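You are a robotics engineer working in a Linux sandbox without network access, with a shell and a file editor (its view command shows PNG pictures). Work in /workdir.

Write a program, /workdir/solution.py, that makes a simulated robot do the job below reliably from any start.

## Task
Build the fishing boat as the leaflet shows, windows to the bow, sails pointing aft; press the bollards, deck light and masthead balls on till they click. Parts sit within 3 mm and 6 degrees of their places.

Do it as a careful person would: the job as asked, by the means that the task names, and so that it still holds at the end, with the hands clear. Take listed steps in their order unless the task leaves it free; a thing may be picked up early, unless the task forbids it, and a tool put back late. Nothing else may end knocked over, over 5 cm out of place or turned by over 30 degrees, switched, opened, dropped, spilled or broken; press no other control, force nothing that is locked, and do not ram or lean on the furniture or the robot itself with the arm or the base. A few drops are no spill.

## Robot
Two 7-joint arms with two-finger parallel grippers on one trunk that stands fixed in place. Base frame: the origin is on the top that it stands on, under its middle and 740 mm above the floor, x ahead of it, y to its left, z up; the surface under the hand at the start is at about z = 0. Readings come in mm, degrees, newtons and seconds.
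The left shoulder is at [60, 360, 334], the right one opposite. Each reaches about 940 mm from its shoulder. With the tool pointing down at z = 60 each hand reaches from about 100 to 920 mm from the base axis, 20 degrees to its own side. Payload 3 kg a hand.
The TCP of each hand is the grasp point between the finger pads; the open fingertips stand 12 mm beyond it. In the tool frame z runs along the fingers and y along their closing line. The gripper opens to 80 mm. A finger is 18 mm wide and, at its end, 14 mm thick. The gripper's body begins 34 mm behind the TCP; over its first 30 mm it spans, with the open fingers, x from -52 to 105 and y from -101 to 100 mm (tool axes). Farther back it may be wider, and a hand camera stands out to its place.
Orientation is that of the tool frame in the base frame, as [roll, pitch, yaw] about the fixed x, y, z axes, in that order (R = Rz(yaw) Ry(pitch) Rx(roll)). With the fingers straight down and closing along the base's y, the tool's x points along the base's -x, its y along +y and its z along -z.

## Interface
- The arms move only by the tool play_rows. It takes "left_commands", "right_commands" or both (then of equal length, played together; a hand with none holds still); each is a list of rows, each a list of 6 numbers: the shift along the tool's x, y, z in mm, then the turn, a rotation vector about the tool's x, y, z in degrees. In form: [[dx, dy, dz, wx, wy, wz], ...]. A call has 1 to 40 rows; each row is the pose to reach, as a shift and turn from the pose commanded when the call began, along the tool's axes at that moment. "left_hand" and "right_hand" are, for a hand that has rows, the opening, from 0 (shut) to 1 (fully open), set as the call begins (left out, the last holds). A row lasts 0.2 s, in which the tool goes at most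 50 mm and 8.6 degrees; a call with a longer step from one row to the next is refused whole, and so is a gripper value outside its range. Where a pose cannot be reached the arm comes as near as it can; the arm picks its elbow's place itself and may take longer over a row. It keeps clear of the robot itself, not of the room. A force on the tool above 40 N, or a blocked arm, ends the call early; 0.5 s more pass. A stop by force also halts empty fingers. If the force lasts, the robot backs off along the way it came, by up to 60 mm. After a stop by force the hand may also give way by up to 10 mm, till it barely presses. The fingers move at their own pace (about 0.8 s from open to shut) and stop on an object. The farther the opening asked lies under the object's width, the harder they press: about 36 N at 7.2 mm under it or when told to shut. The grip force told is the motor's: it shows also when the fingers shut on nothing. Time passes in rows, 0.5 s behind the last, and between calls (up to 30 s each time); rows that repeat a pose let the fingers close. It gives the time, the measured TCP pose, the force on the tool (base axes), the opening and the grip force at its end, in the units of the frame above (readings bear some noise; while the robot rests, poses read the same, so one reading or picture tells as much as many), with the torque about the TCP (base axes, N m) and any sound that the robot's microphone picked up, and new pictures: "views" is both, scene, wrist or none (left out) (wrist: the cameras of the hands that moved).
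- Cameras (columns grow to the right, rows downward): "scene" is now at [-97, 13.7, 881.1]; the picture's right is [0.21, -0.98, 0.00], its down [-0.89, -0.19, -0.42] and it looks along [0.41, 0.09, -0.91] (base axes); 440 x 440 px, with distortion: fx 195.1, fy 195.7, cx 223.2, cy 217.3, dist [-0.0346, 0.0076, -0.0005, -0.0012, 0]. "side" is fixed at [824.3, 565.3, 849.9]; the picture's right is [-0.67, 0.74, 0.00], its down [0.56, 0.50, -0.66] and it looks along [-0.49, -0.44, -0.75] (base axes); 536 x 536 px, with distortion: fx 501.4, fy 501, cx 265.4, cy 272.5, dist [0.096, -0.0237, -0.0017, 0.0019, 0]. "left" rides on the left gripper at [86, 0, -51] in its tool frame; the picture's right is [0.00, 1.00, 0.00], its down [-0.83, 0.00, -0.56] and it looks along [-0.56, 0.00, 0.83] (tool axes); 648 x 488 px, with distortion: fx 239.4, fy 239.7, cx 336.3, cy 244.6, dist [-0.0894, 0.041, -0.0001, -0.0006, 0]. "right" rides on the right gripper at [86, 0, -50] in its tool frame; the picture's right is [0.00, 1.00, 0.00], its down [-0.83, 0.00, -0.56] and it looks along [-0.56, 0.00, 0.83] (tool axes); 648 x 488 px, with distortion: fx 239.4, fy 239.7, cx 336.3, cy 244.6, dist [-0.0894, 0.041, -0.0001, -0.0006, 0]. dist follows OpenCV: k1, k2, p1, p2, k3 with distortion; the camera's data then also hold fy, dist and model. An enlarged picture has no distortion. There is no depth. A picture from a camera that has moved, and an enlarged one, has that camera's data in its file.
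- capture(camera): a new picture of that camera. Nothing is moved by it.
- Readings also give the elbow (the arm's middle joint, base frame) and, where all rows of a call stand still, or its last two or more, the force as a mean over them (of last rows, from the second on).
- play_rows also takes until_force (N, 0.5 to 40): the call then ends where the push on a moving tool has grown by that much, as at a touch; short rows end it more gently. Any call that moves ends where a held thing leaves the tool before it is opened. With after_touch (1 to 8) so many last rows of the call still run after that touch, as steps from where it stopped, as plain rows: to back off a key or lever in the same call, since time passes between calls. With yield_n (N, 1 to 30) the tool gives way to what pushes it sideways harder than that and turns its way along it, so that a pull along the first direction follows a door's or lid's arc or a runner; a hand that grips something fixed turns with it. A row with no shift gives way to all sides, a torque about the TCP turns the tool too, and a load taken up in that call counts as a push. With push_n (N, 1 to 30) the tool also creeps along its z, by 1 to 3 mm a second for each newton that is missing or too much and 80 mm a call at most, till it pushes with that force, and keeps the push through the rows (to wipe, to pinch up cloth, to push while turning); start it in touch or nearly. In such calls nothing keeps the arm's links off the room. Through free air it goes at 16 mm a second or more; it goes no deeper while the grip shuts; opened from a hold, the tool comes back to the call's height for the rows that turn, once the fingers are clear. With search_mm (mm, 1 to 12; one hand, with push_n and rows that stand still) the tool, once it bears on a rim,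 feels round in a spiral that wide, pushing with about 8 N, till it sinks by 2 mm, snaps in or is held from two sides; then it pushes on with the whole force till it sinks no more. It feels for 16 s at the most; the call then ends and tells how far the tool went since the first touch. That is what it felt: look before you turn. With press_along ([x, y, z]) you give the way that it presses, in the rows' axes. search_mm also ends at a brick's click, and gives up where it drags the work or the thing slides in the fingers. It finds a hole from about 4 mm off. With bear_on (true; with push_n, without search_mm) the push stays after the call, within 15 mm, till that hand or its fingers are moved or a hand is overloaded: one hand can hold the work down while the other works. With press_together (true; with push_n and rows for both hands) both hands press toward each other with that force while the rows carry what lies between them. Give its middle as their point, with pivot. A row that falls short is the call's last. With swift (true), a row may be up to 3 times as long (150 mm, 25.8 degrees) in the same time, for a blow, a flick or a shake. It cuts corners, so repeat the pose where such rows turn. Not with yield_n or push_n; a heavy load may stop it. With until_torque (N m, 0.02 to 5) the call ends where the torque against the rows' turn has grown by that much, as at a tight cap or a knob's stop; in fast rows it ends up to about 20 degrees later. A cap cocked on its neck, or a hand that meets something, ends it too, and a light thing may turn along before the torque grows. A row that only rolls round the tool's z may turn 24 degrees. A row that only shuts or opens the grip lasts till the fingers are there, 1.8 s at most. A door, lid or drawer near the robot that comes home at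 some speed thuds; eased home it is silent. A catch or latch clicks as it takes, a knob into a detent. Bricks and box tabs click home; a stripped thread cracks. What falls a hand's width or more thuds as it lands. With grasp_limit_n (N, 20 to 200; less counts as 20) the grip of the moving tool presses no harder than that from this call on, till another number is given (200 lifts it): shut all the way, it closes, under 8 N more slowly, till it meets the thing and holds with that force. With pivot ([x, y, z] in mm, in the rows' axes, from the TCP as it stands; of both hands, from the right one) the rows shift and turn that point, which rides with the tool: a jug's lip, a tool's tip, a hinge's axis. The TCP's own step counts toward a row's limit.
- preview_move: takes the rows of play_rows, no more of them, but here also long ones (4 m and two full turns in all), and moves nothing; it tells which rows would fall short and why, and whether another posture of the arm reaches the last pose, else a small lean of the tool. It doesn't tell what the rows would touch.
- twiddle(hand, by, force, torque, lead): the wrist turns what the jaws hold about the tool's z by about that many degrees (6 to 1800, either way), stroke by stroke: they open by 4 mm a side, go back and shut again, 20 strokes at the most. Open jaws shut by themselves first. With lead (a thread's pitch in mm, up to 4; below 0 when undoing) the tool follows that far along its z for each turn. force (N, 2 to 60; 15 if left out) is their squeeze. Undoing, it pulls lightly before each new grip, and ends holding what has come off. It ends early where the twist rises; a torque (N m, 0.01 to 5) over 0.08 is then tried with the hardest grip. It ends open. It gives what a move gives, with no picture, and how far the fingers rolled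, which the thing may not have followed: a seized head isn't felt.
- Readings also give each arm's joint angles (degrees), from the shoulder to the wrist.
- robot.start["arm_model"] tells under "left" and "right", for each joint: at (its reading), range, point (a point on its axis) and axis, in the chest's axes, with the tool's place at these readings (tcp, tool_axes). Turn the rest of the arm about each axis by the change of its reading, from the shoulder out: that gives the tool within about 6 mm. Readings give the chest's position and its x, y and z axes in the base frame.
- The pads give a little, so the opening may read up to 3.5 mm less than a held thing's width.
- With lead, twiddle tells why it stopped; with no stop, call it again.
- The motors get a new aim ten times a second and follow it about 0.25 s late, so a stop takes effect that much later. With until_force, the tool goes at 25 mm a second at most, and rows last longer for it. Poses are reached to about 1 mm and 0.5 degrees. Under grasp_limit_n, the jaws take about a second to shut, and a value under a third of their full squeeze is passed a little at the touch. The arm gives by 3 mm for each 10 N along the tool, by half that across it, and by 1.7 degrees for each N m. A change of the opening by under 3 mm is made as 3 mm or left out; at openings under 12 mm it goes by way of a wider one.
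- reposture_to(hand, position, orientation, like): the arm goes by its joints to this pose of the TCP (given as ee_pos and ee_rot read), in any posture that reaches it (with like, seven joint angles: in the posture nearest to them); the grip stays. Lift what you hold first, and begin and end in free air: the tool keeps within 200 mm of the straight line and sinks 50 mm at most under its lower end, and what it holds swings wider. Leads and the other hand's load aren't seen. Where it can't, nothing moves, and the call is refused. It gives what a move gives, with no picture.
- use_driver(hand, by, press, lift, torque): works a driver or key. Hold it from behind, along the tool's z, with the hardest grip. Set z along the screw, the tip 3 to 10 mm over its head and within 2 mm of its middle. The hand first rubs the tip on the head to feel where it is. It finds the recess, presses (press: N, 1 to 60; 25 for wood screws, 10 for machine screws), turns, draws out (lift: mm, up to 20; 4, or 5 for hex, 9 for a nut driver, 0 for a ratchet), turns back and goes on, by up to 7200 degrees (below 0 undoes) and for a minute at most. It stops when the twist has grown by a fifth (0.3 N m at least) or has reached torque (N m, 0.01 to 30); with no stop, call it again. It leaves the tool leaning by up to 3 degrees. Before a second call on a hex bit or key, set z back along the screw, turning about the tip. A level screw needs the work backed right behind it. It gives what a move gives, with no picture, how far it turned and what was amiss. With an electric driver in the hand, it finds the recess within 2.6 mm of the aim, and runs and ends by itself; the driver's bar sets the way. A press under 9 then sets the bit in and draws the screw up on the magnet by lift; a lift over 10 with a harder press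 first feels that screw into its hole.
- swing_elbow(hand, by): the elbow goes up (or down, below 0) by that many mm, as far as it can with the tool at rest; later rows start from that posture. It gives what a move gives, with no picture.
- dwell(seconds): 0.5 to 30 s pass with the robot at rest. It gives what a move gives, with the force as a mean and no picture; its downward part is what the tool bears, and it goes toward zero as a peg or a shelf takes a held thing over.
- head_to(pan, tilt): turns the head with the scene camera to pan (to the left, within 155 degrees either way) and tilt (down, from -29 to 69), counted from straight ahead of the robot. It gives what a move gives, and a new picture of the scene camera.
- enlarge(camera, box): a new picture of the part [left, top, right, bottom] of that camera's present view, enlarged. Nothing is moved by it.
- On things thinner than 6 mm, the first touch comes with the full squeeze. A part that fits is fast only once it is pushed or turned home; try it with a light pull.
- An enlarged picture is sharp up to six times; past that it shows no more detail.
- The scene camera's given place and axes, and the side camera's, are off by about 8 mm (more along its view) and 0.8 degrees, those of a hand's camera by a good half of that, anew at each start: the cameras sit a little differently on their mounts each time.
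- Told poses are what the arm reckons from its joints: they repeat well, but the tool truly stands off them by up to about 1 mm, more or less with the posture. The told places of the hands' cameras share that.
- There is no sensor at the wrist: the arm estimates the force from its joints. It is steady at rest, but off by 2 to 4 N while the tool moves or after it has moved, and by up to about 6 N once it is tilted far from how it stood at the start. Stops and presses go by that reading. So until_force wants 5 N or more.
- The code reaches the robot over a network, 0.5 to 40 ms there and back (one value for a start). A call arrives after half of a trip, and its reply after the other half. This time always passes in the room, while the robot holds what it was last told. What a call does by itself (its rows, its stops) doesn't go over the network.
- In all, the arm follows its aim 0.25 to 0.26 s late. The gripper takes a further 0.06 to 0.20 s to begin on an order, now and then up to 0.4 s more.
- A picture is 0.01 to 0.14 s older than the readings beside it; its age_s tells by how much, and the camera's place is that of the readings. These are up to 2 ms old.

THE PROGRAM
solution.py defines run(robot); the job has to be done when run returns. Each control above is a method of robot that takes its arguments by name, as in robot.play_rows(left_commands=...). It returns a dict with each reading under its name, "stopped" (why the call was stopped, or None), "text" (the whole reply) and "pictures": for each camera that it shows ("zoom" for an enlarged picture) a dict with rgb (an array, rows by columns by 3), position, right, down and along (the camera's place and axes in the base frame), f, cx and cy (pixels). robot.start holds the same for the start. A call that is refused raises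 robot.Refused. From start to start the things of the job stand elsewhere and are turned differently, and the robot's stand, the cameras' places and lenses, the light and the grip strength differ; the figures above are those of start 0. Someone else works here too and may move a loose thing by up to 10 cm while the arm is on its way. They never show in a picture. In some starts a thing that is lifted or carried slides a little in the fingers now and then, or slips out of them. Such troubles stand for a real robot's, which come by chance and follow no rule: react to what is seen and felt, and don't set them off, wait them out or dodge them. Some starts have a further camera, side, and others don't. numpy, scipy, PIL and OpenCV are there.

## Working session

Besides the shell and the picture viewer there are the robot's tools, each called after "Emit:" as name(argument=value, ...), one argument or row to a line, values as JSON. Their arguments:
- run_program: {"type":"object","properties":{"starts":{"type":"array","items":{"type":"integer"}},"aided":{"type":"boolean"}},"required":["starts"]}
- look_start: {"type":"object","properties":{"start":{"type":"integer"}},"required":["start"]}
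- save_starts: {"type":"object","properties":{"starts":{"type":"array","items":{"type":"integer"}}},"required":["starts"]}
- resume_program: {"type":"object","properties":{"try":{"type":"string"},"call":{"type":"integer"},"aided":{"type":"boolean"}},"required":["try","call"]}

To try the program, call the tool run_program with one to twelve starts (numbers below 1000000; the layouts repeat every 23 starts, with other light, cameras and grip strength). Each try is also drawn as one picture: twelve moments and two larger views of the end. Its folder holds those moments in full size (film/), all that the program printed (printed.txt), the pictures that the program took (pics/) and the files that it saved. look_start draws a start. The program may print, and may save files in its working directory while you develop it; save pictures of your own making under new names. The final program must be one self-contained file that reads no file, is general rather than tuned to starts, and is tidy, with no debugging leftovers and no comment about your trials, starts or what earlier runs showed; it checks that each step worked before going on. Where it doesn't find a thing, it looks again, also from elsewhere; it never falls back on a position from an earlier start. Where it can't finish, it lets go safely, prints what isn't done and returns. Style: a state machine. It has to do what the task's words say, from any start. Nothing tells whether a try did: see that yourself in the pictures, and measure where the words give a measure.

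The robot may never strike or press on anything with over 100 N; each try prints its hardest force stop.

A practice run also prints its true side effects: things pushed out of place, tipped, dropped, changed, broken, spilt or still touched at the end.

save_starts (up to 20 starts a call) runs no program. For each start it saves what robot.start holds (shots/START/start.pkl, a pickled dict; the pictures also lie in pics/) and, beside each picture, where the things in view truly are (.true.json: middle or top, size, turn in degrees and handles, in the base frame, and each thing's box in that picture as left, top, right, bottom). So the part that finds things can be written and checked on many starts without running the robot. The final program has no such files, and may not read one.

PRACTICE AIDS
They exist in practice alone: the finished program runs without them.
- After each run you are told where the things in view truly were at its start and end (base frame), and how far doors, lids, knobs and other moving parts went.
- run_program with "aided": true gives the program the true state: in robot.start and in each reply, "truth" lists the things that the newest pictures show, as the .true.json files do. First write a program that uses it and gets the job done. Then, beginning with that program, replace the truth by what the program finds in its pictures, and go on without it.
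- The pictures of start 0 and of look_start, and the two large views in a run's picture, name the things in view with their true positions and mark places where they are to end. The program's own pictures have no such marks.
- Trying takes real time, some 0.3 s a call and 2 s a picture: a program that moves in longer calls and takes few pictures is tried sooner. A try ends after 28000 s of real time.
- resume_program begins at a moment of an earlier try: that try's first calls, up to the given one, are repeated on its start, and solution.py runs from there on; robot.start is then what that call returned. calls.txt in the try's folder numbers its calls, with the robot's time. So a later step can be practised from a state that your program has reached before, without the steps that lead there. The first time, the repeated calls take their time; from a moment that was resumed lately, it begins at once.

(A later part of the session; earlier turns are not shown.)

View /workdir/v/a.png

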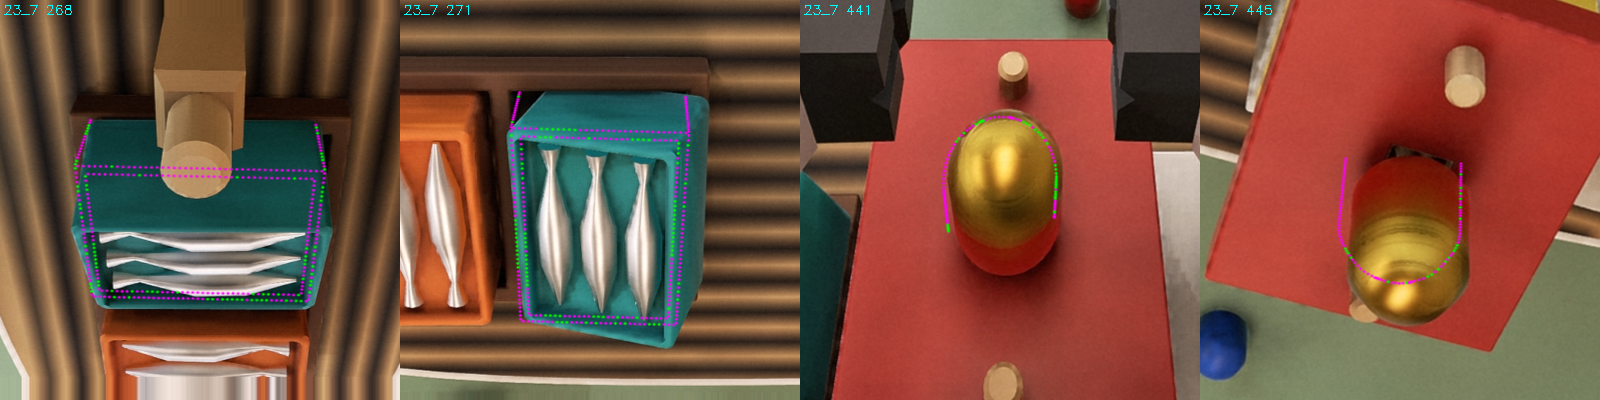

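```bash
cd /workdir; cat dev/mg.py; for r in runs/02[1-3]_*; do echo -n "$(basename $r):$(ls $r/pics 2>/dev/null | wc -l) "; done; dev/seg.sh 23_7 221 240 'measure_grip|triang|_hand' | cut -c1-130; sed -n 1,151p src/b_shapes.py
```

```text
import sys,re,glob
# mg.py RUN : large measure_grip results, slips
for d in sorted(glob.glob(f'/workdir/runs/{int(sys.argv[1]):03d}_start*')):
    out=[];n=0;st=''
    for l in open(d+'/log.txt'):
        m=re.match(r'\[(\d+)\] == (\w+) (.*) t=',l)
        if m: st=m[2][:5]+':'+m[3].replace(' ','')[:9]
        m=re.match(r'\[(\d+)\]\s+measure_grip: \[(.*?)\] share (\S+)',l)
        if m:
            v=[float(x) for x in m[2].split(',')]; n+=1
            if max(abs(v[0]),abs(v[2]))>=1 or abs(v[4])>=1.5: out.append(f'{m[1]} {st} x{v[0]:.1f} z{v[2]:.1f} s{v[4]:.0f} ({m[3]})')
        if 'slipped' in l: out.append(l.split(']')[0][1:]+' '+st+' SLIP')
    print(d.split('_')[-1],n,'|','; '.join(out))
021_start0:576 021_start1:1112 021_start2:142 021_start4:138 021_start5:900 021_start9:374 022_start10:110 022_start11:118 022_start12:106 022_start2:132 022_start3:120 022_start4:94 022_start6:116 022_start7:120 022_start8:114 022_start9:114 023_start10:442 023_start12:456 023_start14:486 023_start21:534 023_start3:318 023_start4:282 023_start6:332 023_start7:642 023_start8:266 023_start9:78 [224] l rows1 [0. 0 0. 0 0. 0.] left_hand=0.7 -> [463.1, -262.8, 101.2] F [-0.4, -0.3, -1.7] w 56.4 0
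[228] triangulate: 2 (461.38 -261.34 -0.09 | yaw 154.6 lean 0) [-0.39, 0.73, 60.6]
[230] triangulate: 3 (461.32 -261.44 -0.10 | yaw 154.5 lean 0) [0.76, -0.3, 26.0]
[231] l rows1 [0. 0 0. 0 0. 0.] left_hand=0 -> [460.2, -261.3, 26.5] F [-0.8, 1.0, -0.9] w 43.2 29.3
[235] measure_grip: [0.5, 0.1, 0.4, 0, 0.2, 0.1] share 0.28 0.50 part (284.04 30.68 111.11 | yaw -89.4 lean 0.5)
[239] measure_grip: [0, 0, 0, 0, 0, 0] share 0.39 0.40 part (284.18 29.39 71.98 | yaw -89.0 lean 0.1)

# ---------------------------------------------------------------- solid models

FIELD_MARGIN = 24.0     # a shape's table of distances reaches this far beyond it


def circle(radius, z, x=0.0, y=0.0, count=32):
    angle = np.arange(count) * 2 * math.pi / count
    return np.c_[x + radius * np.cos(angle), y + radius * np.sin(angle), np.full(count, float(z))]


def rectangle(length, width, z, x=0.0, y=0.0):
    return np.array([[x + a * length / 2, y + b * width / 2, z] for a, b in ((1, 1), (-1, 1), (-1, -1), (1, -1))])


def lathe(profile, x=0.0, y=0.0):
    """A convex solid of revolution, as a stack of rings, from (radius, z) pairs."""
    return np.array([circle(radius, z, x, y) for radius, z in profile])


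def block(length, width, bottom, top, x=0.0, y=0.0):
    return np.array([rectangle(length, width, bottom, x, y), rectangle(length, width, top, x, y)])


def prism(polygon, bottom, top):
    """An upright solid over a convex polygon of (x, y) corners."""
    return np.array([[[x, y, z] for x, y in polygon] for z in (bottom, top)], float)


def plate(polygon, near, far):
    """A solid between two values of y, over a convex polygon of (x, z) corners."""
    return prism(polygon, near, far)[..., [0, 2, 1]]


class Shape:
    """Convex solids, each a stack of rings, and closed lines (marks) drawn on them.

    Cameras look for the edges of the solids and for the marks; `plain` solids only hide things and take up room.
    """

    def __init__(self, solids=(), marks=(), plain=(), step=1.0, grain=2.5):
        self.solids = [*solids, *plain]
        self.grain = grain
        self.corners = np.concatenate([rings.reshape(-1, 3) for rings in self.solids])
        self.low, self.high = self.corners.min(0), self.corners.max(0)
        self.middle, self.radius = (self.low + self.high) / 2, np.linalg.norm(self.high - self.low) / 2
        self.planes = []
        edges = [self._add_solid(rings) for rings in self.solids][:len(solids)]
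        edges += [(line, np.roll(line, -1, 0), 0 * line, 0 * line) for line in marks]
        if edges:
            start, end, face_a, face_b = (np.concatenate(column) for column in zip(*edges))
            count = np.maximum(1, np.round(np.linalg.norm(end - start, axis=1) / step)).astype(int)
            edge = np.repeat(np.arange(len(start)), count)
            along = np.concatenate([(np.arange(n) + 0.5) / n for n in count])
            self.points = start[edge] + along[:, None] * (end - start)[edge]
            self.tangents = unit(end - start)[edge]
            self.face_a, self.face_b = face_a[edge], face_b[edge]
            self.crease = np.sum(self.face_a * self.face_b, 1) < math.cos(math.radians(40))

    def _add_solid(self, rings):
        """Notes the solid's bounding planes; returns its edges, with the normals of the two faces at each."""
        ahead = np.roll(rings, -1, 1)
        middle = rings.mean((0, 1))
        sides = unit(np.cross(ahead[1:] - rings[:-1], rings[1:] - ahead[:-1]))
        sides *= np.sign(np.sum(sides * (rings[1:] - middle), -1, keepdims=True))
        cap = unit(np.cross(rings[0] - rings[0].mean(0), ahead[0] - rings[0].mean(0)).sum(0))
        cap = np.tile(cap * np.sign(cap @ (rings[-1, 0] - rings[0, 0])), (1, rings.shape[1], 1))
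        normals = np.concatenate([sides.reshape(-1, 3), -cap[0, :1], cap[0, :1]])
        corners = rings.reshape(-1, 3)
        radius = np.linalg.norm(corners - middle, axis=1).max()
        self.planes.append((normals, (corners @ normals.T).max(0), middle, radius))
        faces = np.concatenate([-cap, sides, cap])
        pairs = ((rings, rings[:-1]), (ahead, rings[1:]), (faces[:-1], np.roll(sides, 1, 1)), (faces[1:], sides))
        return [np.concatenate([a.reshape(-1, 3), b.reshape(-1, 3)]) for a, b in pairs]

    def outline(self, eye):
        """Indices of the edge points that are a rim or a crease from this eye (in the shape's axes)."""
        rays = eye - self.points
        a, b = np.sum(rays * self.face_a, 1), np.sum(rays * self.face_b, 1)
        return np.flatnonzero((a * b < 0) | (self.crease & (a >= 0) & (b >= 0)))

    def hides(self, eye, points, margin=-0.15):
        """Which points lie behind or inside the shape, grown by the margin."""
        hidden = np.zeros(len(points), bool)
        rays = eye - points
        directions = unit(rays)
        for normals, offsets, middle, radius in self.planes:
            along = directions @ (eye - middle)
            near = np.flatnonzero((np.sum((eye - middle) ** 2) - along ** 2 < (radius + abs(margin)) ** 2) & ~hidden)
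            if len(near):
                rate = rays[near] @ normals.T
                rate[np.abs(rate) < 1e-9] = 1e-9
                reach = (offsets + margin - points[near] @ normals.T) / rate
                enters = np.where(rate < 0, reach, 0).max(1).clip(0)
                hidden[near] = enters < np.where(rate > 0, reach, 1).min(1)
        return hidden

    def surface(self, spacing):
        """Points about that far apart on all faces."""
        found = []
        for rings in self.solids:
            ends = [np.tile(ring.mean(0), (1, len(ring), 1)) for ring in rings[[0, -1]]]
            stack = np.concatenate([ends[0], rings, ends[1]])
            for a, b in itertools.pairwise(stack):
                strips = np.linspace(a, b, 2 + int(np.linalg.norm(a - b, axis=1).max() / spacing))
                ahead = np.roll(strips, -1, 1)
                found.append(np.linspace(strips, ahead, 2 + int(np.abs(strips - ahead).max() / spacing)).reshape(-1, 3))
        found = np.concatenate(found)
        return found[np.unique(np.round(found / (0.7 * spacing)), axis=0, return_index=True)[1]]

    def _field(self):
        """The distance to the surface, in cells, on a grid round the shape."""
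        points = (self.surface(0.8 * self.grain) - self.low + FIELD_MARGIN) / self.grain
        owner = np.full(np.ceil((self.high - self.low + 2 * FIELD_MARGIN) / self.grain).astype(int) + 1, -1, np.int32)
        owner[tuple(points.round().astype(int).T)] = np.arange(len(points))
        owner = owner[tuple(ndimage.distance_transform_edt(owner < 0, return_distances=False, return_indices=True))]
        nodes = np.indices(owner.shape, sparse=True)
        return np.sqrt(sum((nodes[k] - points[owner, k]) ** 2 for k in range(3))).astype(np.float32)

    def distance(self, points):
        """From each point to the surface; beyond the grid, somewhat less."""
        inside = np.clip(points, self.low - FIELD_MARGIN, self.high + FIELD_MARGIN)
        cells = (inside - self.low + FIELD_MARGIN) / self.grain
        within = self.grain * ndimage.map_coordinates(self._field, cells.T, order=1, mode="nearest")
        beyond = np.abs(points - inside)
        return np.sqrt(within ** 2 + np.sum(beyond * (beyond + 2 * FIELD_MARGIN), 1))


@dataclass
class Beads:
    """Spheres that stand in for an arm where it hides things."""

    centres: np.ndarray
    radii: np.ndarray

    def hides(self, eye, points, margin=0.0):
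        to, radii = self.centres - eye, self.radii + 2 + margin
        outside = np.linalg.norm(to, axis=1) > radii
        to, radii = to[outside], radii[outside]
        along = np.clip(unit(points - eye) @ to.T, 0, np.linalg.norm(points - eye, axis=1)[:, None])
        return np.any(np.sum(to ** 2, 1) - along ** 2 < radii ** 2, 1)


def screened(eye, points, screens, margin=0.0):
    """Which points the screens, given as (shape, pose), hide from the eye."""
    hidden = np.zeros(len(points), bool)
    for shape, pose in screens:
        into = inverse(pose)
        hidden[~hidden] = shape.hides(carry(into, eye), carry(into, points[~hidden]), margin)
    return hidden
```

```bash
cd /workdir; cat > dev/t_mg2.py <<'E'
# measure_grip replayed on recorded looks, against the truth
exec(open('/workdir/dev/ev.py').read())
def cases(*specs):
    for run in runs(*specs):
        for e in looks(run):
            if 'measure_grip' in e['caller']:
                c=next(c for c in calls_of(run) if c[0]==e['call'])
                if c[3].get('truth'): yield run,e,c[3]['truth']
def match(tr,p):
    m=carry(p.pose,p.shape.middle*[p.kind.period!=360 or p.kind is WHEELHOUSE,1,1])
    t=min(tr,key=lambda t:np.linalg.norm(np.subtract(t['centre'],m))); return t,m-t['centre']
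def redo(e):
    b,h,v=stage(e); p=h.load; before=p.pose.copy(); pressed='bear_down' in e['caller']
    b.scout.close_view=lambda hand,part,*a:(setattr(v,'screens',b.world.screens([part,*b.world.clutter])),v)[1]
    f=_mg(b.scout,h,pressed=pressed); del b.scout.close_view
    return b,h,v,p,before,f
if __name__=='__main__' and 'lib' not in A:
    n=0; bad=[]; t0=time.time(); errs={}
    for run,e,tr in cases(*[a for a in A if a[0].isdigit()]):
        name=e['hands'][e['by']]['load']
        if any(a.isalpha() for a in A) and not any(a in name for a in A if a.isalpha()): continue
        try: b,h,v,p,before,f=redo(e)
        except Exception as x: _print(run,e['call'],'ERR',repr(x)[:80]); continue
        t,d=match(tr,p); n+=1
        if np.linalg.norm(d)>25: continue
        dt=lean_of(p.pose)-t['tilt']; dt=min(abs(dt),abs(180-lean_of(p.pose)-t['tilt']))
        if 'sail' in name: d=d*0
        errs.setdefault(kname(p.kind),[]).append((np.linalg.norm(d),dt))
        if dt>3 or np.linalg.norm(d)>2.3: _print(run,e['call'],name[:14],'d',d.round(1),'lean %.1f/%d'%(lean_of(p.pose),t['tilt']),' '.join('%.2f'%x[1] for x in f[:3]))
    _print(n,'%.0fs'%(time.time()-t0))
E
python3 dev/t_mg2.py 21 23 2>&1 | tail -70
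```

```text
23_10 281 cabin roof d [ 1.9 -0.9 12.9] lean 0.2/27 0.26 0.27
23_21 361 deck light d [-0.5  0.4  1.2] lean 0.2/5 0.34 0.44
23_21 366 deck light d [-1.7 -0.  -1.9] lean 2.4/5 0.30 0.85
23_21 368 deck light d [-1.6 -0.1 -1.7] lean 0.3/3 0.87 0.87
23_21 373 deck light d [-2.4 -0.5 -2.3] lean 0.4/2 0.63 0.63
23_3 385 deck light d [-0.2 -0.7 -5.6] lean 0.1/4 0.16 0.38
23_4 248 deckhouse d [-0.5  0.1  0.3] lean 2.8/6 0.16 0.65
23_6 280 teal fish load d [ 0.1 -1.3  1.3] lean 1.8/9 0.37 0.52
23_6 287 teal fish load d [-0.7 -0.6  0.9] lean 0.1/8 0.55 0.55
23_6 299 teal fish load d [-0.1 -0.6  1.2] lean 0.2/8 0.53 0.54
23_6 303 teal fish load d [-0.1 -0.3  1.1] lean 0.2/7 0.55 0.55
23_6 312 teal fish load d [ 0.5 -1.2  0.8] lean 0.6/8 0.56 0.56
23_6 317 teal fish load d [ 0.4 -1.   0.7] lean 0.1/8 0.55 0.56
23_6 324 teal fish load d [ 0.2 -0.7  1.4] lean 0.1/8 0.56 0.56
23_6 329 teal fish load d [ 0.4 -0.3  1.4] lean 0.2/8 0.56 0.56
23_6 336 teal fish load d [ 0.3 -0.4  1.2] lean 0.3/7 0.55 0.55
23_6 341 teal fish load d [ 0.  -0.6  1.4] lean 0.3/7 0.57 0.58
23_6 349 teal fish load d [-0.1 -0.8  1. ] lean 0.6/7 0.58 0.58
23_6 360 teal fish load d [ 0.5 -1.5  0.9] lean 0.3/8 0.56 0.56
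23_6 369 teal fish load d [ 0.3 -0.4  1.6] lean 0.1/8 0.56 0.56
23_6 375 teal fish load d [ 0.2 -0.8  1. ] lean 0.1/7 0.58 0.58
23_6 382 teal fish load d [ 0.3 -0.7  1. ] lean 0.1/7 0.57 0.57
23_6 395 teal fish load d [ 0.  -1.3  1. ] lean 0.2/8 0.56 0.56
23_6 405 teal fish load d [-0.4  1.8  1. ] lean 0.2/7 0.57 0.57
23_6 409 teal fish load d [-0.1  2.1  0.1] lean 0.3/8 0.50 0.48
23_6 411 teal fish load d [-0.2  1.8  0.1] lean 0.2/8 0.51 0.36
23_6 419 teal fish load d [0.4 2.5 2.1] lean 1.5/16 0.26 0.45
23_6 424 teal fish load d [-0.7  3.5  2.1] lean 0.2/17 0.40 0.39
23_6 427 teal fish load d [0.6 2.6 1.8] lean 0.2/17 0.29 0.29
23_7 235 teal fish load d [ 0.  -2.4  0.1] lean 0.5/0 0.28 0.50
23_7 249 teal fish load d [ 0.1 -2.7 -0.6] lean 0.4/7 0.23 0.29
23_7 259 teal fish load d [ 0.5 -3.7 -2.3] lean 0.4/17 0.18 0.28
23_7 265 teal fish load d [ 0.6 -4.5 -2.7] lean 0.3/18 0.25 0.35
23_7 367 cabin roof d [ 0.5 -3.1  0.2] lean 1.1/1 0.25 0.62
23_7 371 cabin roof d [ 0.4 -2.4  0.4] lean 0.3/1 0.69 0.68
23_7 380 cabin roof d [ 1.5 -2.3  0.1] lean 0.4/1 0.67 0.77
23_7 418 deck light d [ 0.8  0.1 -2.2] lean 0.2/1 0.27 0.22
23_7 422 deck light d [ 0.4 -0.3 -2.3] lean 0.3/0 0.31 0.31
23_7 438 deck light d [ 0.8  0.  -2.5] lean 0.3/1 0.24 0.40
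351 145s
```

```bash
cd /workdir; cat > dev/t.py <<'E'
import sys; sys.argv+=['lib']
exec(open('/workdir/dev/t_mg2.py').read())
ims=[]
for run,call in (('23_7',235),('23_7',239),('23_7',371),('23_6',213),('23_7',418),('23_3',385),('23_21',361),('23_10',281)):
    e=at(run,call); b,h,v,p,before,f=redo(e)
    t,d=match(truth_at(run,call),p)
    ims.append(crop(v,p.shape,[p.pose],400,f'{run} {call} {d.round(1)} t{t["tilt"]}',.65))
sheet(ims,4)
E
python3 dev/t.py; grep -h "calibrate:" runs/023_start7/log.txt | cut -c1-200
```

```text
[15]   calibrate: right (284.48 39.80 -0.00 | yaw -90.1 lean 0.0) corr [-2.25, 3.19, -3.88] [0.27, 0.16, -0.12] mount [86.93, -0.47, -50.36] 0.9s
[40]   calibrate: left (284.96 40.03 0.00 | yaw -89.2 lean 0.0) corr [5.9, 2.34, 5.09] [0.3, 0.23, -1.07] mount [88.0, -1.1, -51.48] 1.0s
```

View /workdir/v/a.png

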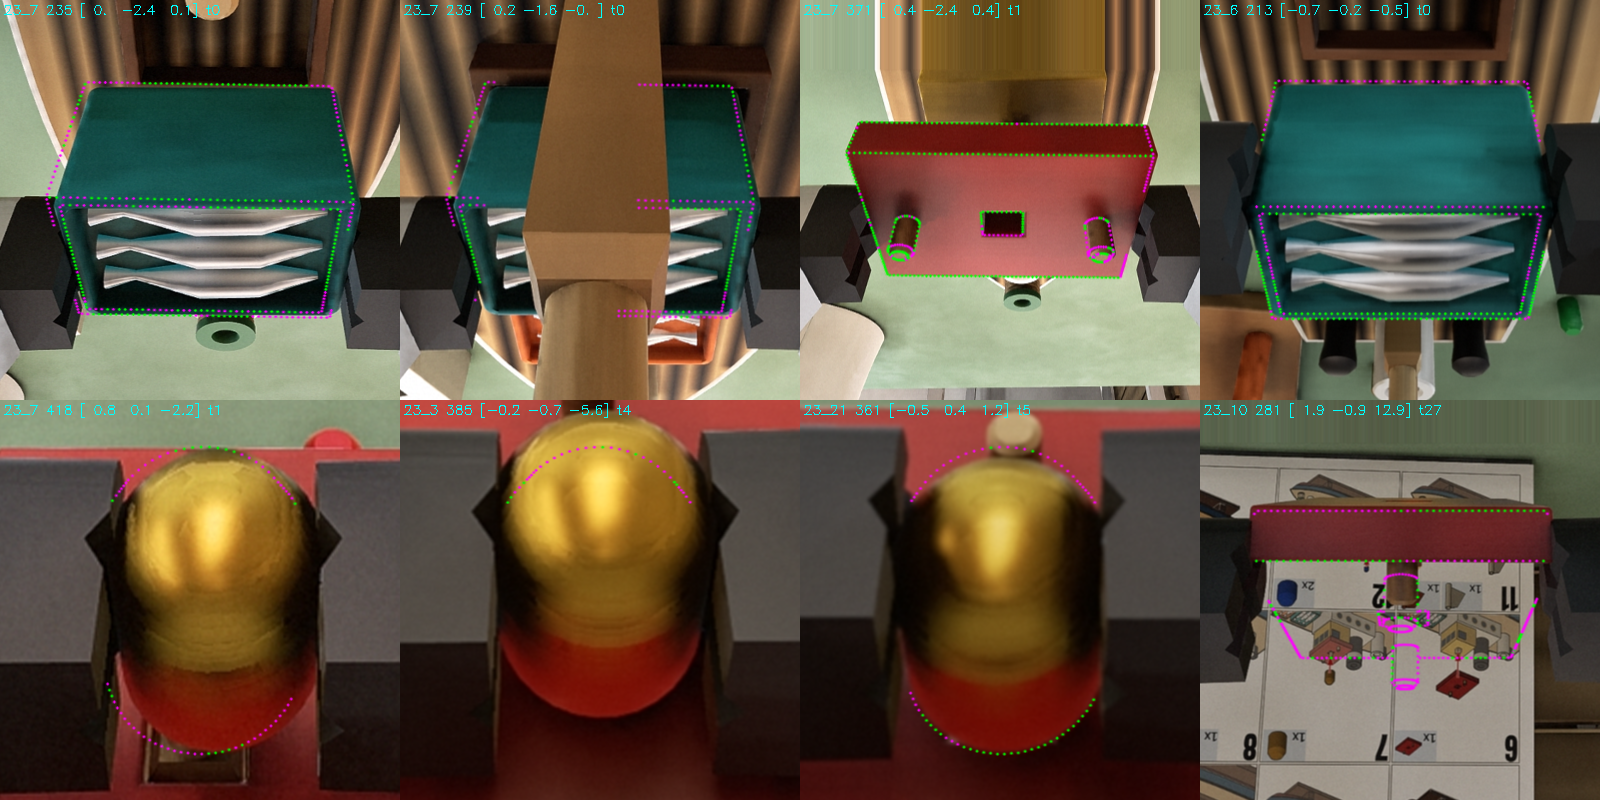

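```bash
cd /workdir; for d in runs/021_* runs/022_* runs/023_*; do grep -h "calibrate:" $d/log.txt | sed -E 's/^\[[0-9]+\] +calibrate: (.)[a-z]+ \(([^ ]+) ([^ ]+) [^|]*\| yaw ([^ ]+) lean 0.0\) corr (.*) [0-9.]+s/\1 \2 \3 y\4 \5/' | tr -d ',' | sed "s/^/$(basename $d | sed 's/_start/_/') /"; done | awk '{print}' | cut -c2-120 | grep -v "^22_\(3\|4\|6\|8\|9\|10\|12\|2\) " ; sed -n 1,60p src/e_arm.py
```

```text
21_0 r 284.84 40.53 y-89.9 [1.2 -0.09 -4.42] [0.25 -0.1 0.65] mount [86.45 -0.72 -50.46]
21_0 l 285.79 40.55 y-90.0 [-5.89 2.84 -0.63] [-0.32 0.33 0.46] mount [88.74 -1.46 -51.34]
21_1 r 329.48 67.53 y89.3 [-4.2 0.94 0.62] [-0.32 -0.12 -0.11] mount [86.71 -0.83 -50.5]
21_1 l 329.54 67.38 y89.2 [5.75 8.64 10.15] [-0.23 0.1 -0.25] mount [89.9 -1.4 -49.89]
21_2 r 280.92 99.20 y-87.9 [0.93 -1.13 -8.89] [0.13 -0.47 0.21] mount [86.69 -0.69 -50.63]
21_2 l 281.67 100.31 y-87.8 [5.36 -2.18 3.12] [-0.15 0.12 -0.59] mount [88.44 -1.02 -51.12]
21_4 r 223.25 18.68 y-103.4 [3.96 5.05 6.51] [0.25 0.44 -0.2] mount [86.86 -0.73 -50.66]
21_4 l 222.70 17.97 y-103.3 [4.51 -1.03 7.52] [0.06 0.12 0.59] mount [88.41 -1.04 -51.29]
21_5 r 304.20 110.91 y-92.9 [4.44 -0.79 6.12] [0.76 0.34 0.07] mount [86.52 -0.79 -50.51]
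21_5 l 303.97 111.13 y-92.8 [-2.54 0.01 -3.55] [-0.25 0.37 -0.49] mount [88.18 -1.08 -51.15]
21_9 r 272.07 97.14 y-88.2 [-2.67 0.66 -1.79] [0.02 0.3 0.44] mount [86.84 -0.45 -50.48]
21_9 l 271.81 97.28 y-88.3 [-0.35 3.18 -4.66] [-0.74 -0.03 -0.03] mount [88.42 -1.3 -51.23]
22_11 r 257.89 48.98 y-88.9 [1.33 -5.24 5.25] [0.59 -0.53 -0.06] mount [86.82 -0.72 -50.58]
22_11 l 257.97 48.61 y-88.8 [4.14 0.34 -3.21] [-0.26 0.23 -0.59] mount [88.23 -1.19 -51.4]
22_7 r 284.61 39.89 y-90.1 [-2.21 3.12 -3.83] [0.24 0.14 -0.11] mount [86.92 -0.45 -50.37]
22_7 l 285.10 40.06 y-90.0 [5.27 -1.04 5.09] [-0.48 0.28 -0.15] mount [88.19 -1.13 -51.43]
23_10 r 285.53 -109.34 y-90.0 [7.11 -0.9 2.1] [-0.39 -0.13 0.29] mount [86.78 -0.93 -50.56]
23_10 l 284.96 -109.89 y-89.8 [3.69 2.12 0.22] [-0.14 0.23 0.03] mount [88.56 -0.89 -51.21]
23_12 r 294.26 4.56 y-87.7 [2.09 0.73 -3.46] [-0.38 0.15 -0.35] mount [86.6 -0.82 -50.52]
23_12 l 294.84 4.03 y-87.9 [4.36 1.78 -0.16] [-0.16 -0.16 -0.31] mount [88.4 -1.37 -51.21]
23_14 r 278.37 77.11 y91.0 [5.89 1.71 1.38] [-0.07 -0.05 -0.27] mount [86.84 -0.68 -50.42]
23_14 l 278.34 76.73 y91.2 [6.19 4.99 15.1] [0.39 0.51 -0.46] mount [88.48 -1.2 -51.11]
23_21 r 284.72 -9.12 y-89.9 [-2.79 5.06 -5.71] [-0.59 0.49 -0.28] mount [86.73 -0.71 -50.46]
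23_21 l 284.75 -9.45 y-90.0 [6.49 2.63 -2.2] [-0.01 -0.16 -0.15] mount [88.32 -1.42 -51.4]
23_3 r 287.48 54.91 y-89.8 [-1.79 1.47 0.46] [-0.19 -0.45 0.05] mount [86.74 -1.01 -50.3]
23_3 l 287.92 54.58 y-89.6 [-1.82 1.32 10.42] [0.08 0.32 0.05] mount [88.37 -1.35 -51.25]
23_4 r 223.02 18.46 y-103.4 [4.05 5.15 6.52] [0.23 0.43 -0.17] mount [86.91 -0.76 -50.64]
23_4 l 222.32 17.96 y-103.3 [4.56 -0.64 7.54] [0.2 0.14 0.6] mount [88.42 -1.07 -51.28]
23_6 r 287.26 90.74 y-89.6 [4.09 -1.41 2.07] [-0.04 0.33 -0.12] mount [86.64 -0.9 -50.46]
23_6 l 286.63 91.52 y-89.6 [1.89 8.93 6.6] [0.23 0.38 -0.22] mount [90.46 -1.09 -49.92]
23_7 r 284.48 39.80 y-90.1 [-2.25 3.19 -3.88] [0.27 0.16 -0.12] mount [86.93 -0.47 -50.36]
23_7 l 284.96 40.03 y-89.2 [5.9 2.34 5.09] [0.3 0.23 -1.07] mount [88.0 -1.1 -51.48]
23_8 r 273.98 71.50 y-87.2 [2.98 2.03 6.96] [0.34 -0.03 0.07] mount [86.7 -0.76 -50.29]
23_8 l 273.42 71.93 y-87.1 [2.18 2.02 -4.13] [-0.1 -0.13 0.16] mount [88.32 -1.43 -51.14]
23_9 r 271.90 97.21 y-88.2 [-2.49 0.84 -1.81] [0.07 0.25 0.5] mount [86.82 -0.47 -50.49]
23_9 l 271.87 97.35 y-88.2 [-0.42 3.51 -4.64] [-0.66 0.0 -0.06] mount [88.44 -1.3 -51.23]
# ---------------------------------------------------------------- the arms' kinematics

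UPPER_ARM = np.array([82.5, 0.0, 316.0])
FOREARM = np.array([-82.5, 0.0, 384.0])
WRIST_TO_TOOL = np.array([-88.0, 0.0, 207.0])
FINGERS_DOWN = np.diag([-1.0, 1.0, -1.0])
CAMERA_MOUNT = frame([86, 0, -51], rotation=spin([0, -34, 0]) @ spin([0, 0, 90]))
TOOL = 6
FINGERTIP = 12.0

# A sphere that rides on a link. It has to keep `room` from things, and the robot keeps it a `berth` from itself.
# `jaw` tells which way the gripper's opening moves it.
SPHERE = np.dtype([("link", int), ("at", float, 3), ("radius", float), ("room", float), ("berth", float),
                   ("jaw", float)])
# The right arm as rods of spheres: link, the rod's two ends in that link's axes, radius, room, berth.
ARM_RODS = [
    (0, (0, 0, -190), (0, 0, -120), 60, 0, 34), (0, (0, -10, -80), (0, -78, 0), 58, 0, 34),
    (1, (0, 78, 0), (0, 10, 80), 58, 0, 34), (1, (0, 0, 120), (0, 0, 190), 58, 8, 34),
    (2, (0, 0, 215), (35, 20, 270), 58, 10, 36), (2, (82, 20, 316), (82, 62, 316), 56, 10, 36),
    (3, (0, -20, 0), (0, -62, 0), 56, 10, 36), (3, (-40, -25, 45), (-82, 0, 100), 58, 10, 36),
    (4, (0, 0, -250), (0, 10, -210), 58, 10, 36), (4, (0, 50, -185), (0, 55, -175), 45, 10, 36),
    (4, (0, 76, -150), (0, 94, -45), 34, 10, 36), (4, (0, 45, 0), (0, 82, 0), 50, 10, 36),
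    (5, (0, 0, 0), (-45, 0, 0), 50, 8, 36), (5, (-88, 0, -42), (-88, 0, 25), 47, 8, 36),
    (6, (0, 0, -145), (0, 0, -130), 46, 6, 34),
    *((6, (12 * x, 45 * y, -127), (9 * x, 66 * y, -123), 24, 4, 34) for x in (1, -1) for y in (1, -1)),
    (6, (0, -80, -98), (0, 80, -98), 23, 3, 35), (6, (0, -81, -76), (0, 81, -76), 23, 3, 35),
    (6, (0, -82, -55), (0, 82, -55), 21, 2, 35), (6, (-10, -93, -42), (-10, 93, -42), 8, 2, 35),
    (6, (10, -93, -42), (10, 93, -42), 8, 2, 35), (6, (-42, -10, -50), (-42, 10, -50), 12, 2, 33),
    (6, (-40, 0, -60), (-40, 0, -72), 18, 2, 33), (6, (35, 0, -97), (72, 0, -70), 10, 4, 26),
    (6, (87, -4, -55), (87, 4, -55), 21, 4, 26),
]
# One finger's spheres: x, y from the pad's face, z, radius.
FINGER_SPHERES = ([(x, y, z, 3) for x in (-6, 0, 6) for y in (3, 11) for z in (-3, 3, 9)]
                  + [(x, y, z, 6.5) for x in (-4, 4) for y, z in ((12, -9), (16, -16), (19, -23), (19, -30))])
SPHERES = np.array(
    [(link, centre, radius, room, berth, 0) for link, a, b, radius, room, berth in ARM_RODS
     for centre in np.linspace(a, b, 1 + math.ceil(math.dist(a, b) / (0.9 * radius)))]
    + [(TOOL, (x, jaw * y, z), radius, 1, 35, jaw) for jaw in (1, -1) for x, y, z, radius in FINGER_SPHERES], SPHERE)
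HAND = SPHERES[SPHERES["link"] == TOOL]


def hand_centres(poses, openings):
    """Where the hand's spheres are (n, spheres, 3) at the tool poses."""
    at = np.tile(HAND["at"], (len(poses), 1, 1))
    at[..., 1] += np.multiply.outer(openings, HAND["jaw"]) / 2
    return at @ poses[:, :3, :3].transpose(0, 2, 1) + poses[:, None, :3, 3]


def finger_shape():
    """One finger as its camera sees it, the pad's face at y = 0."""
    side = [(8.8, -5.1), (8.8, 8.7), (7.9, 10.8), (5.8, 11.7)]
    outline = side + [(-x, z) for x, z in side[::-1]]
    stem = np.array([rectangle(18, 7.3, -5.1, 0, 11.9), rectangle(21, 13.7, -22.4, 0, 18.9),
                     rectangle(21, 13.7, -35, 0, 18.9)])
    return Shape([plate(outline, 0, 9.5)], plain=[plate(outline, 9.5, 14.3), stem], step=0.5)


FINGER = finger_shape()
PALM = Shape(plain=[block(40, 202, -120, -34)])
```

```bash
cd /workdir; cat > dev/t_cal.py <<'E'
exec(open('/workdir/dev/ev.py').read())
_cal=calibrate.__closure__[[i for i,c in enumerate(calibrate.__closure__) if callable(c.cell_contents) and c.cell_contents.__name__=='calibrate'][0]].cell_contents
def cal_case(run,name):
    es=[e for e in looks(run) if e['state']=='calibrate' and e['by']==name and 'scan' not in e['caller']]
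    hv=[];fv=[]
    for e in es:
        b,h,v=stage(e); (hv if 'wide' in e['caller'] else fv).append(v)
    return b,h,b.world.hull.pose,hv,fv
def report(h,m0,hull,hv,fv):
    out=[]
    for v in hv:
        v.pose=v.told@h.correction; out.append(refine([v],HULL.shape,hull,np.zeros(6),(2,))[1])
    sh=h.mount[:3,3]-m0[:3,3]
    for v in fv[:1]:
        v.pose=v.told@h.correction
        for P in finger_poses(80): out.append(refine([v],FINGER,v.told@inverse(h.mount)@P,np.zeros(6),(2,))[1])
    return sh,out
if 'lib' not in A:
  for run in runs(*A):
    for name in ('right','left'):
        b,h,hull,hv,fv=cal_case(run,name); m0=h.mount.copy(); t0=time.time()
        r=_cal(h,hull,hv,fv)
        if r is None: _print(run,name[0],'NONE'); continue
        sh,out=report(h,m0,r,hv,fv)
        _print(run,name[0],'%.1f %.1f y%.1f'%(*r[:2,3],yaw_of(r)),np.round(h.correction[:3,3],1).tolist(),np.round(spin_of(h.correction),2).tolist(),'sh',sh.round(1),' '.join('%.2f'%s for s in out),'%.1fs'%(time.time()-t0))
E
python3 dev/t_cal.py 21_1 21_0 22_7 23_7 22_6 23_6 23_14 23_3| tr -d ','
```

```text
21_1 r 329.5 67.5 y89.3 [-4.2 0.9 0.6] [-0.32 -0.12 -0.11] sh [ 0. -0.  0.] 0.78 0.77 0.81 0.67 0.78 1.0s
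21_1 l 329.5 67.4 y89.2 [5.7 8.6 10.1] [-0.23 0.1 -0.25] sh [-0.   0.1 -0. ] 0.77 0.78 0.80 0.64 0.83 0.9s
21_0 r 284.8 40.5 y-89.9 [1.2 -0.1 -4.4] [0.25 -0.1 0.65] sh [ 0. -0.  0.] 0.78 0.83 0.80 0.74 0.77 1.0s
21_0 l 285.8 40.5 y-90.0 [-5.9 2.8 -0.6] [-0.32 0.33 0.46] sh [ 0.  -0.1  0. ] 0.78 0.80 0.79 0.70 0.80 1.0s
22_7 r 284.6 39.9 y-90.1 [-2.2 3.1 -3.8] [0.24 0.14 -0.11] sh [ 0. -0.  0.] 0.72 0.76 0.69 0.66 0.76 1.0s
22_7 l 285.1 40.1 y-90.0 [5.3 -1.0 5.1] [-0.48 0.28 -0.15] sh [0.1 0.1 0. ] 0.78 0.80 0.83 0.73 0.80 0.9s
23_7 r 284.5 39.8 y-90.1 [-2.2 3.2 -3.9] [0.27 0.16 -0.12] sh [ 0.  -0.1  0. ] 0.72 0.73 0.71 0.66 0.78 0.9s
23_7 l 285.0 40.0 y-89.2 [5.9 2.3 5.1] [0.3 0.23 -1.07] sh [-0.1  0.1 -0. ] 0.76 0.77 0.76 0.23 0.16 0.9s
22_6 r 287.2 90.7 y-89.6 [4.1 -1.4 2.1] [-0.04 0.31 -0.1] sh [ 0.  -0.1  0. ] 0.74 0.84 0.84 0.69 0.79 1.0s
22_6 l 286.6 91.6 y-89.6 [1.8 9.0 6.6] [0.27 0.41 -0.24] sh [-0.  0.  0.] 0.72 0.69 0.76 0.65 0.78 1.0s
23_6 r 287.3 90.7 y-89.6 [4.1 -1.4 2.1] [-0.04 0.33 -0.12] sh [ 0.  -0.1  0. ] 0.72 0.83 0.84 0.70 0.77 1.0s
23_6 l 286.6 91.5 y-89.6 [1.9 8.9 6.6] [0.23 0.38 -0.22] sh [-0.  0.  0.] 0.74 0.70 0.73 0.66 0.78 1.1s
23_14 r 278.4 77.1 y91.0 [5.9 1.7 1.4] [-0.07 -0.05 -0.27] sh [ 0.  0. -0.] 0.76 0.86 0.82 0.66 0.73 1.0s
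23_14 l 278.3 76.7 y91.2 [6.2 5.0 15.1] [0.39 0.51 -0.46] sh [-0.  0. -0.] 0.76 0.78 0.80 0.65 0.75 1.0s
23_3 r 287.5 54.9 y-89.8 [-1.8 1.5 0.5] [-0.19 -0.45 0.05] sh [ 0.  0. -0.] 0.69 0.76 0.75 0.70 0.75 1.0s
23_3 l 287.9 54.6 y-89.6 [-1.8 1.3 10.4] [0.08 0.32 0.05] sh [0.1 0.1 0. ] 0.72 0.74 0.77 0.65 0.81 1.0s
```

```bash
cd /workdir; cp -r src bak/src_9; cat > /tmp/e.py <<'E'
import sys; sys.path.insert(0,'dev'); from ed import *
between('src/i_scout.py','def calibrate(hand, hull, hull_views, finger_views):',None,'''def calibrate(hand, hull, hull_views, finger_views):
    """Finds how the hand's camera truly sits, from pictures of the hull and of the open fingers.

    Returns the hull's pose, or None if the pictures don't agree.
    """
    seen = []
    for view in hull_views:
        matches = sweep(view, HULL.shape, HULL.colours, [hull @ frame(yaw=yaw) for yaw in span(6, 2)], 40)
        pose = search(view, HULL.shape, [matches[0][1] @ frame(yaw=yaw) for yaw in span(2, 1)],
                      grid(span(10, 2), span(10, 2), span(8, 4)))
        seen.append(inverse(view.pose) @ refine([view], HULL.shape, pose, (5, 5, 5, 1, 1, 2))[0])
    start = hull_views[0].pose @ seen[0]
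    start = frame(start[:3, 3] * [1, 1, 0], yaw_of(start))
    hull_pairs = [(view, HULL.shape) for view in hull_views]
    finger_pairs = [(view, FINGER) for view in finger_views for _ in range(2)]

    def hulls(x):
        return [inverse(view.told @ nudge(x)) @ start @ nudge(x[6:]) for view in hull_views]

    def fingers(x):
        return [inverse(hand.mount @ nudge(x)) @ frame(x[12:15]) @ pose
                for pose in finger_poses(80 + x[15])] * len(finger_views)

    def misses(x, tips=()):
        corners = HULL.shape.corners[::25]
        return np.concatenate([x / spread,
                               *((carry(a, corners) - carry(b, corners)).ravel() for a, b in zip(hulls(x), seen)),
                               *(300 * (unit(finger[:3, 3]) - unit(tip)) for finger, tip in zip(fingers(x), tips))])

    spread = np.array([6, 6, 6, 1, 1, 1, 10, 10, 0.7, 0.1, 0.1, 3, 0.35, 0.35, 0.35, 0.4])
    x = least_squares(misses, np.zeros(len(spread)), loss="soft_l1").x
    tips = []
    for (view, _), finger in zip(finger_pairs, fingers(x)):
        view.robot = []
        shifts = grid(span(5, 0.4), span(5, 0.4), [0.0]) @ view.pose[:3, :3].T
        tips.append(carry(inverse(view.pose), search(view, FINGER, [view.pose @ finger], shifts)[:3, 3]))
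    x = least_squares(misses, x, loss="soft_l1", args=(tips,)).x
    x, _ = fit(hull_pairs + finger_pairs, lambda y: hulls(y) + fingers(y), spread, (6, 5, 4, 3, 2, 2), x)
    checks = [*zip(hull_pairs, hulls(x)), *zip(finger_pairs, fingers(x))]
    shares = [fit([pair], lambda _, pose=pose: [pose], [1.0], (2,))[1] for pair, pose in checks]
    if min(min(shares[:len(hull_pairs)]), np.median(shares[len(hull_pairs):])) < 0.4:
        return None
    hand.correction, hand.mount = nudge(x), frame(-x[12:15]) @ hand.mount
    pose = start @ nudge(x[6:])
    return frame(pose[:3, 3] * [1, 1, 0], yaw_of(pose))
''')
E
python3 /tmp/e.py; python3 dev/t_cal.py 21 22 23 > /tmp/cal.txt; grep -c . /tmp/cal.txt; grep "_7 \|NONE" /tmp/cal.txt | tr -d ,; awk '{m=1; for(i=NF-5;i<NF;i++) if($i<m) m=$i; printf "%s ", m}' /tmp/cal.txt
```

```text
52
22_7 r 284.6 39.9 y-90.1 [-2.2 3.1 -3.8] [0.24 0.14 -0.11] sh [ 0. -0.  0.] 0.72 0.76 0.69 0.66 0.76 1.2s
22_7 l 285.1 40.1 y-90.0 [5.3 -1.0 5.1] [-0.48 0.28 -0.15] sh [0.1 0.1 0. ] 0.78 0.81 0.83 0.73 0.79 1.3s
23_7 r 284.5 39.8 y-90.1 [-2.2 3.2 -3.9] [0.27 0.16 -0.12] sh [ 0.  -0.1  0. ] 0.72 0.73 0.71 0.66 0.78 1.4s
23_7 l 285.0 40.2 y-90.0 [5.3 -1.1 5.1] [-0.5 0.27 -0.14] sh [0.1 0.  0. ] 0.76 0.81 0.80 0.74 0.79 1.2s
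0.74 0.70 0.68 0.64 0.65 0.71 0.70 0.57 0.70 0.67 0.69 0.70 0.71 0.72 0.67 0.68 0.59 0.72 0.66 0.69 0.69 0.64 0.64 0.60 0.68 0.65 0.66 0.73 0.74 0.69 0.71 0.68 0.74 0.73 0.58 0.69 0.66 0.65 0.65 0.62 0.69 0.65 0.70 0.61 0.70 0.66 0.66 0.74 0.74 0.72 0.73 0.66 
```

```bash
cd /workdir; python3 - <<'E'
import glob,re,pickle
tot=0
for d in sorted(glob.glob('runs/0[12]*_start*')):
    try: L=open(d+'/log.txt').read().split('\n')
    except: continue
    n=sum('== carry' in l and '== take' in ''.join(x for x in L[max(0,i-14):i] if '==' in x)[-60:] for i,l in enumerate(L)); st=''; out=[]
    for i,l in enumerate(L):
        m=re.match(r'\[(\d+)\] == (\w+) (.*) t=',l)
        if m: st=m[2]+':'+m[3]
        if 'BLOCKED' in l and 'slip' in l: out.append(l.split(']')[0][1:]+' '+st)
    tot+=n
    if n>3 or out: print(d[5:],n,out,end=' | ')
print(tot)
E
for r in 21 23; do python3 dev/slides.py $r 2>/dev/null | cut -c1-220 | head -20; done
```

```text
011_start19 5 [] | 013_start0 7 [] | 013_start1 10 [] | 013_start9 8 [] | 020_start0 12 [] | 020_start1 19 ['139 take:winch drum', '682 carry:white sail'] | 020_start2 12 [] | 021_start0 20 [] | 021_start1 18 [] | 021_start5 22 ['206 take:teal fish load'] | 021_start9 14 ['71 take:winch drum', '198 take:teal fish load'] | 023_start10 20 [] | 023_start12 21 [] | 023_start14 22 [] | 023_start21 18 ['511 carry:mast collar'] | 023_start3 12 [] | 023_start4 10 ['206 carry:teal fish load'] | 023_start6 5 [] | 023_start7 11 [] | 023_start8 9 [] | 302
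21_0
   mast@449: 
   mast@730: 733[0.7, 1.9, -0.1]t0
21_1
21_2
21_4
   winch drum@66: 69[1.6, -0.1, 0.1]t0
21_5
   orange fish load@166: 170[-0.9, -0.5, 2.4]t8
   SLIP@207 after 2
   wheelhouse@292: 296[0.7, -1.0, 3.4]t0
   mast@489: 492[-3.7, 0.3, 10.8]t0
21_9
   SLIP@71 after 1
   orange fish load@175: 179[-0.4, -0.6, 3.5]t0
   SLIP@198 after 1
   red side lamp@380: 
23_10
   orange fish load@155: 159[0.9, -0.3, 2.0]t1
   wheelhouse@249: 253[-0.2, -0.4, 3.5]t0
   cabin roof@275: 281[5.6, 0.0, 12.3]t27 285[1.5, 0.3, 6.4]t11
   deck light@311: 318[-0.8, -1.9, -0.5]t0
   mast@417: 
23_12
23_14
   orange fish load@159: 163[0.2, -0.5, 3.1]t0
   orange sail@528: 544[-2.0, 0.2, -0.7]t2
   white sail@562: 569[1.0, 3.2, 0.6]t1
23_21
   green side lamp@437: 443[0.2, -1.9, 0.5]t1
   SLIP@511 after 2
23_3
   wheelhouse@285: 289[-1.5, -0.1, 0.2]t0
   deck light@360: 385[5.1, 1.7, 0.3]t4
23_4
   orange fish load@176: 180[0.6, -0.6, 7.4]t1
   SLIP@206 after 3
```

```bash
cd /workdir; python3 - <<'E'
import sys,pickle,glob,numpy as np
def calls(d):
    f=open(d+'/calls.pkl','rb'); out=[]
    while True:
        try: out.append(pickle.load(f))
        except EOFError: return out
for d,n,name in (('020_start1',139,'winch'),('020_start1',682,'white sail'),('021_start5',206,'teal'),('021_start9',71,'winch'),('021_start9',198,'teal'),('023_start21',511,'collar'),('023_start4',206,'teal')):
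    C=calls('runs/'+d); print(d,name)
    for c in C:
        if n-2<=c[0]<=n+1 and isinstance(c[3],dict) and 'time' in c[3] and 'left_ee_pos' in c[3]:
            r=c[3]; h=c[2].get('hand') or ('left' if 'left_commands' in c[2] else 'right')
            print('  ',c[0],c[1][:9],r['time'],r[h+'_ee_pos'],r[h+'_grip_width'],r[h+'_grip_force'],str(r.get('stopped'))[:45],r.get('heard'))
    tr=[(c[0],t['centre'],t['tilt']) for c in C if isinstance(c[3],dict) and c[3].get('truth') for t in c[3]['truth'] if name in t['name']]
    print('   before',[t for t in tr if t[0]<n][-1:],'after',[t for t in tr if t[0]>=n][:1])
E
```

```text
020_start1 winch
   138 play_rows 181.0 [375.1, -221.5, 16.5] 21.7 36.1 None None
   139 play_rows 182.4 [375.2, -221.4, 72.8] 0.0 25.8 stopped in row 6 (right hand): the held thing None
   140 reposture 184.4 [382.0, -207.8, 222.0] 0.0 27.0 None None
   before [(138, [375.0, -221.0, 11.0], 0)] after [(139, [371.0, -221.0, 11.0], 0)]
020_start1 white sail
   680 play_rows 794.4 [328.7, -67.8, 180.2] 14.7 36.0 None None
   681 play_rows 797.9 [328.2, -67.7, 256.2] 14.7 35.8 None None
   682 reposture 799.1 [363.3, -59.9, 281.2] 0.0 28.0 stopped (left hand): the held thing left the  None
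   683 reposture 800.9 [421.7, -82.6, 269.7] 0.0 28.2 None None
   before [(681, [324.0, -95.0, 210.0], 1)] after [(682, [312.0, -89.0, 134.0], 2)]
021_start5 teal
   205 play_rows 246.3 [430.7, -81.2, 25.8] 43.3 26.2 None None
   206 play_rows 247.8 [430.0, -80.7, 81.2] 15.2 0.0 stopped in row 6 (left hand): the held thing  None
   207 reposture 249.3 [417.2, -81.9, 270.1] 0.0 20.3 None None
   before [(205, [431.0, -81.0, 12.0], 0)] after [(206, [412.0, -97.0, 12.0], 0)]
021_start9 winch
   70 play_rows 84.3 [145.8, -208.5, 16.7] 21.1 30.9 None None
   71 play_rows 86.1 [144.8, -208.1, 91.9] 0.0 21.0 stopped in row 7 (left hand): the held thing  None
   72 reposture 87.6 [304.1, -123.5, 208.4] 0.0 20.9 None None
   before [(70, [144.0, -209.0, 11.0], 0)] after [(71, [98.0, -221.0, 11.0], 180)]
021_start9 teal
   197 play_rows 221.8 [469.5, -170.8, 25.6] 43.2 30.7 None None
   198 play_rows 222.9 [469.2, -170.5, 63.0] 0.3 0.0 stopped in row 4 (right hand): the held thing None
   199 reposture 224.6 [467.3, -168.0, 269.5] 0.0 23.1 None None
   before [(197, [465.0, -163.0, 12.0], 0)] after [(198, [467.0, -166.0, 12.0], 0)]
023_start21 collar
   509 play_rows 608.4 [205.9, 260.8, 15.2] 18.2 31.6 None None
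   510 play_rows 610.3 [206.2, 260.5, 90.3] 18.2 0.0 None None
   511 reposture 611.1 [206.2, 260.6, 90.5] 0.0 25.1 stopped (right hand): the held thing left the None
   512 reposture 613.5 [392.5, 198.5, 215.6] 0.0 25.1 None None
   before [(510, [206.0, 262.0, 75.0], 0)] after [(511, [190.0, 260.0, 10.0], 90)]
023_start4 teal
   204 play_rows 238.3 [252.1, -396.2, 97.9] 43.3 39.0 None None
   205 reposture 240.2 [371.6, -248.5, 115.4] 43.3 39.0 None None
   206 reposture 242.2 [400.7, -121.3, 139.2] 0.0 30.2 stopped (right hand): the held thing left the thud
   207 reposture 244.2 [478.3, -164.3, 195.5] 0.0 30.4 None None
   before [(205, [373.0, -240.0, 106.0], 14)] after [(206, [497.0, -126.0, 19.0], 46)]
```

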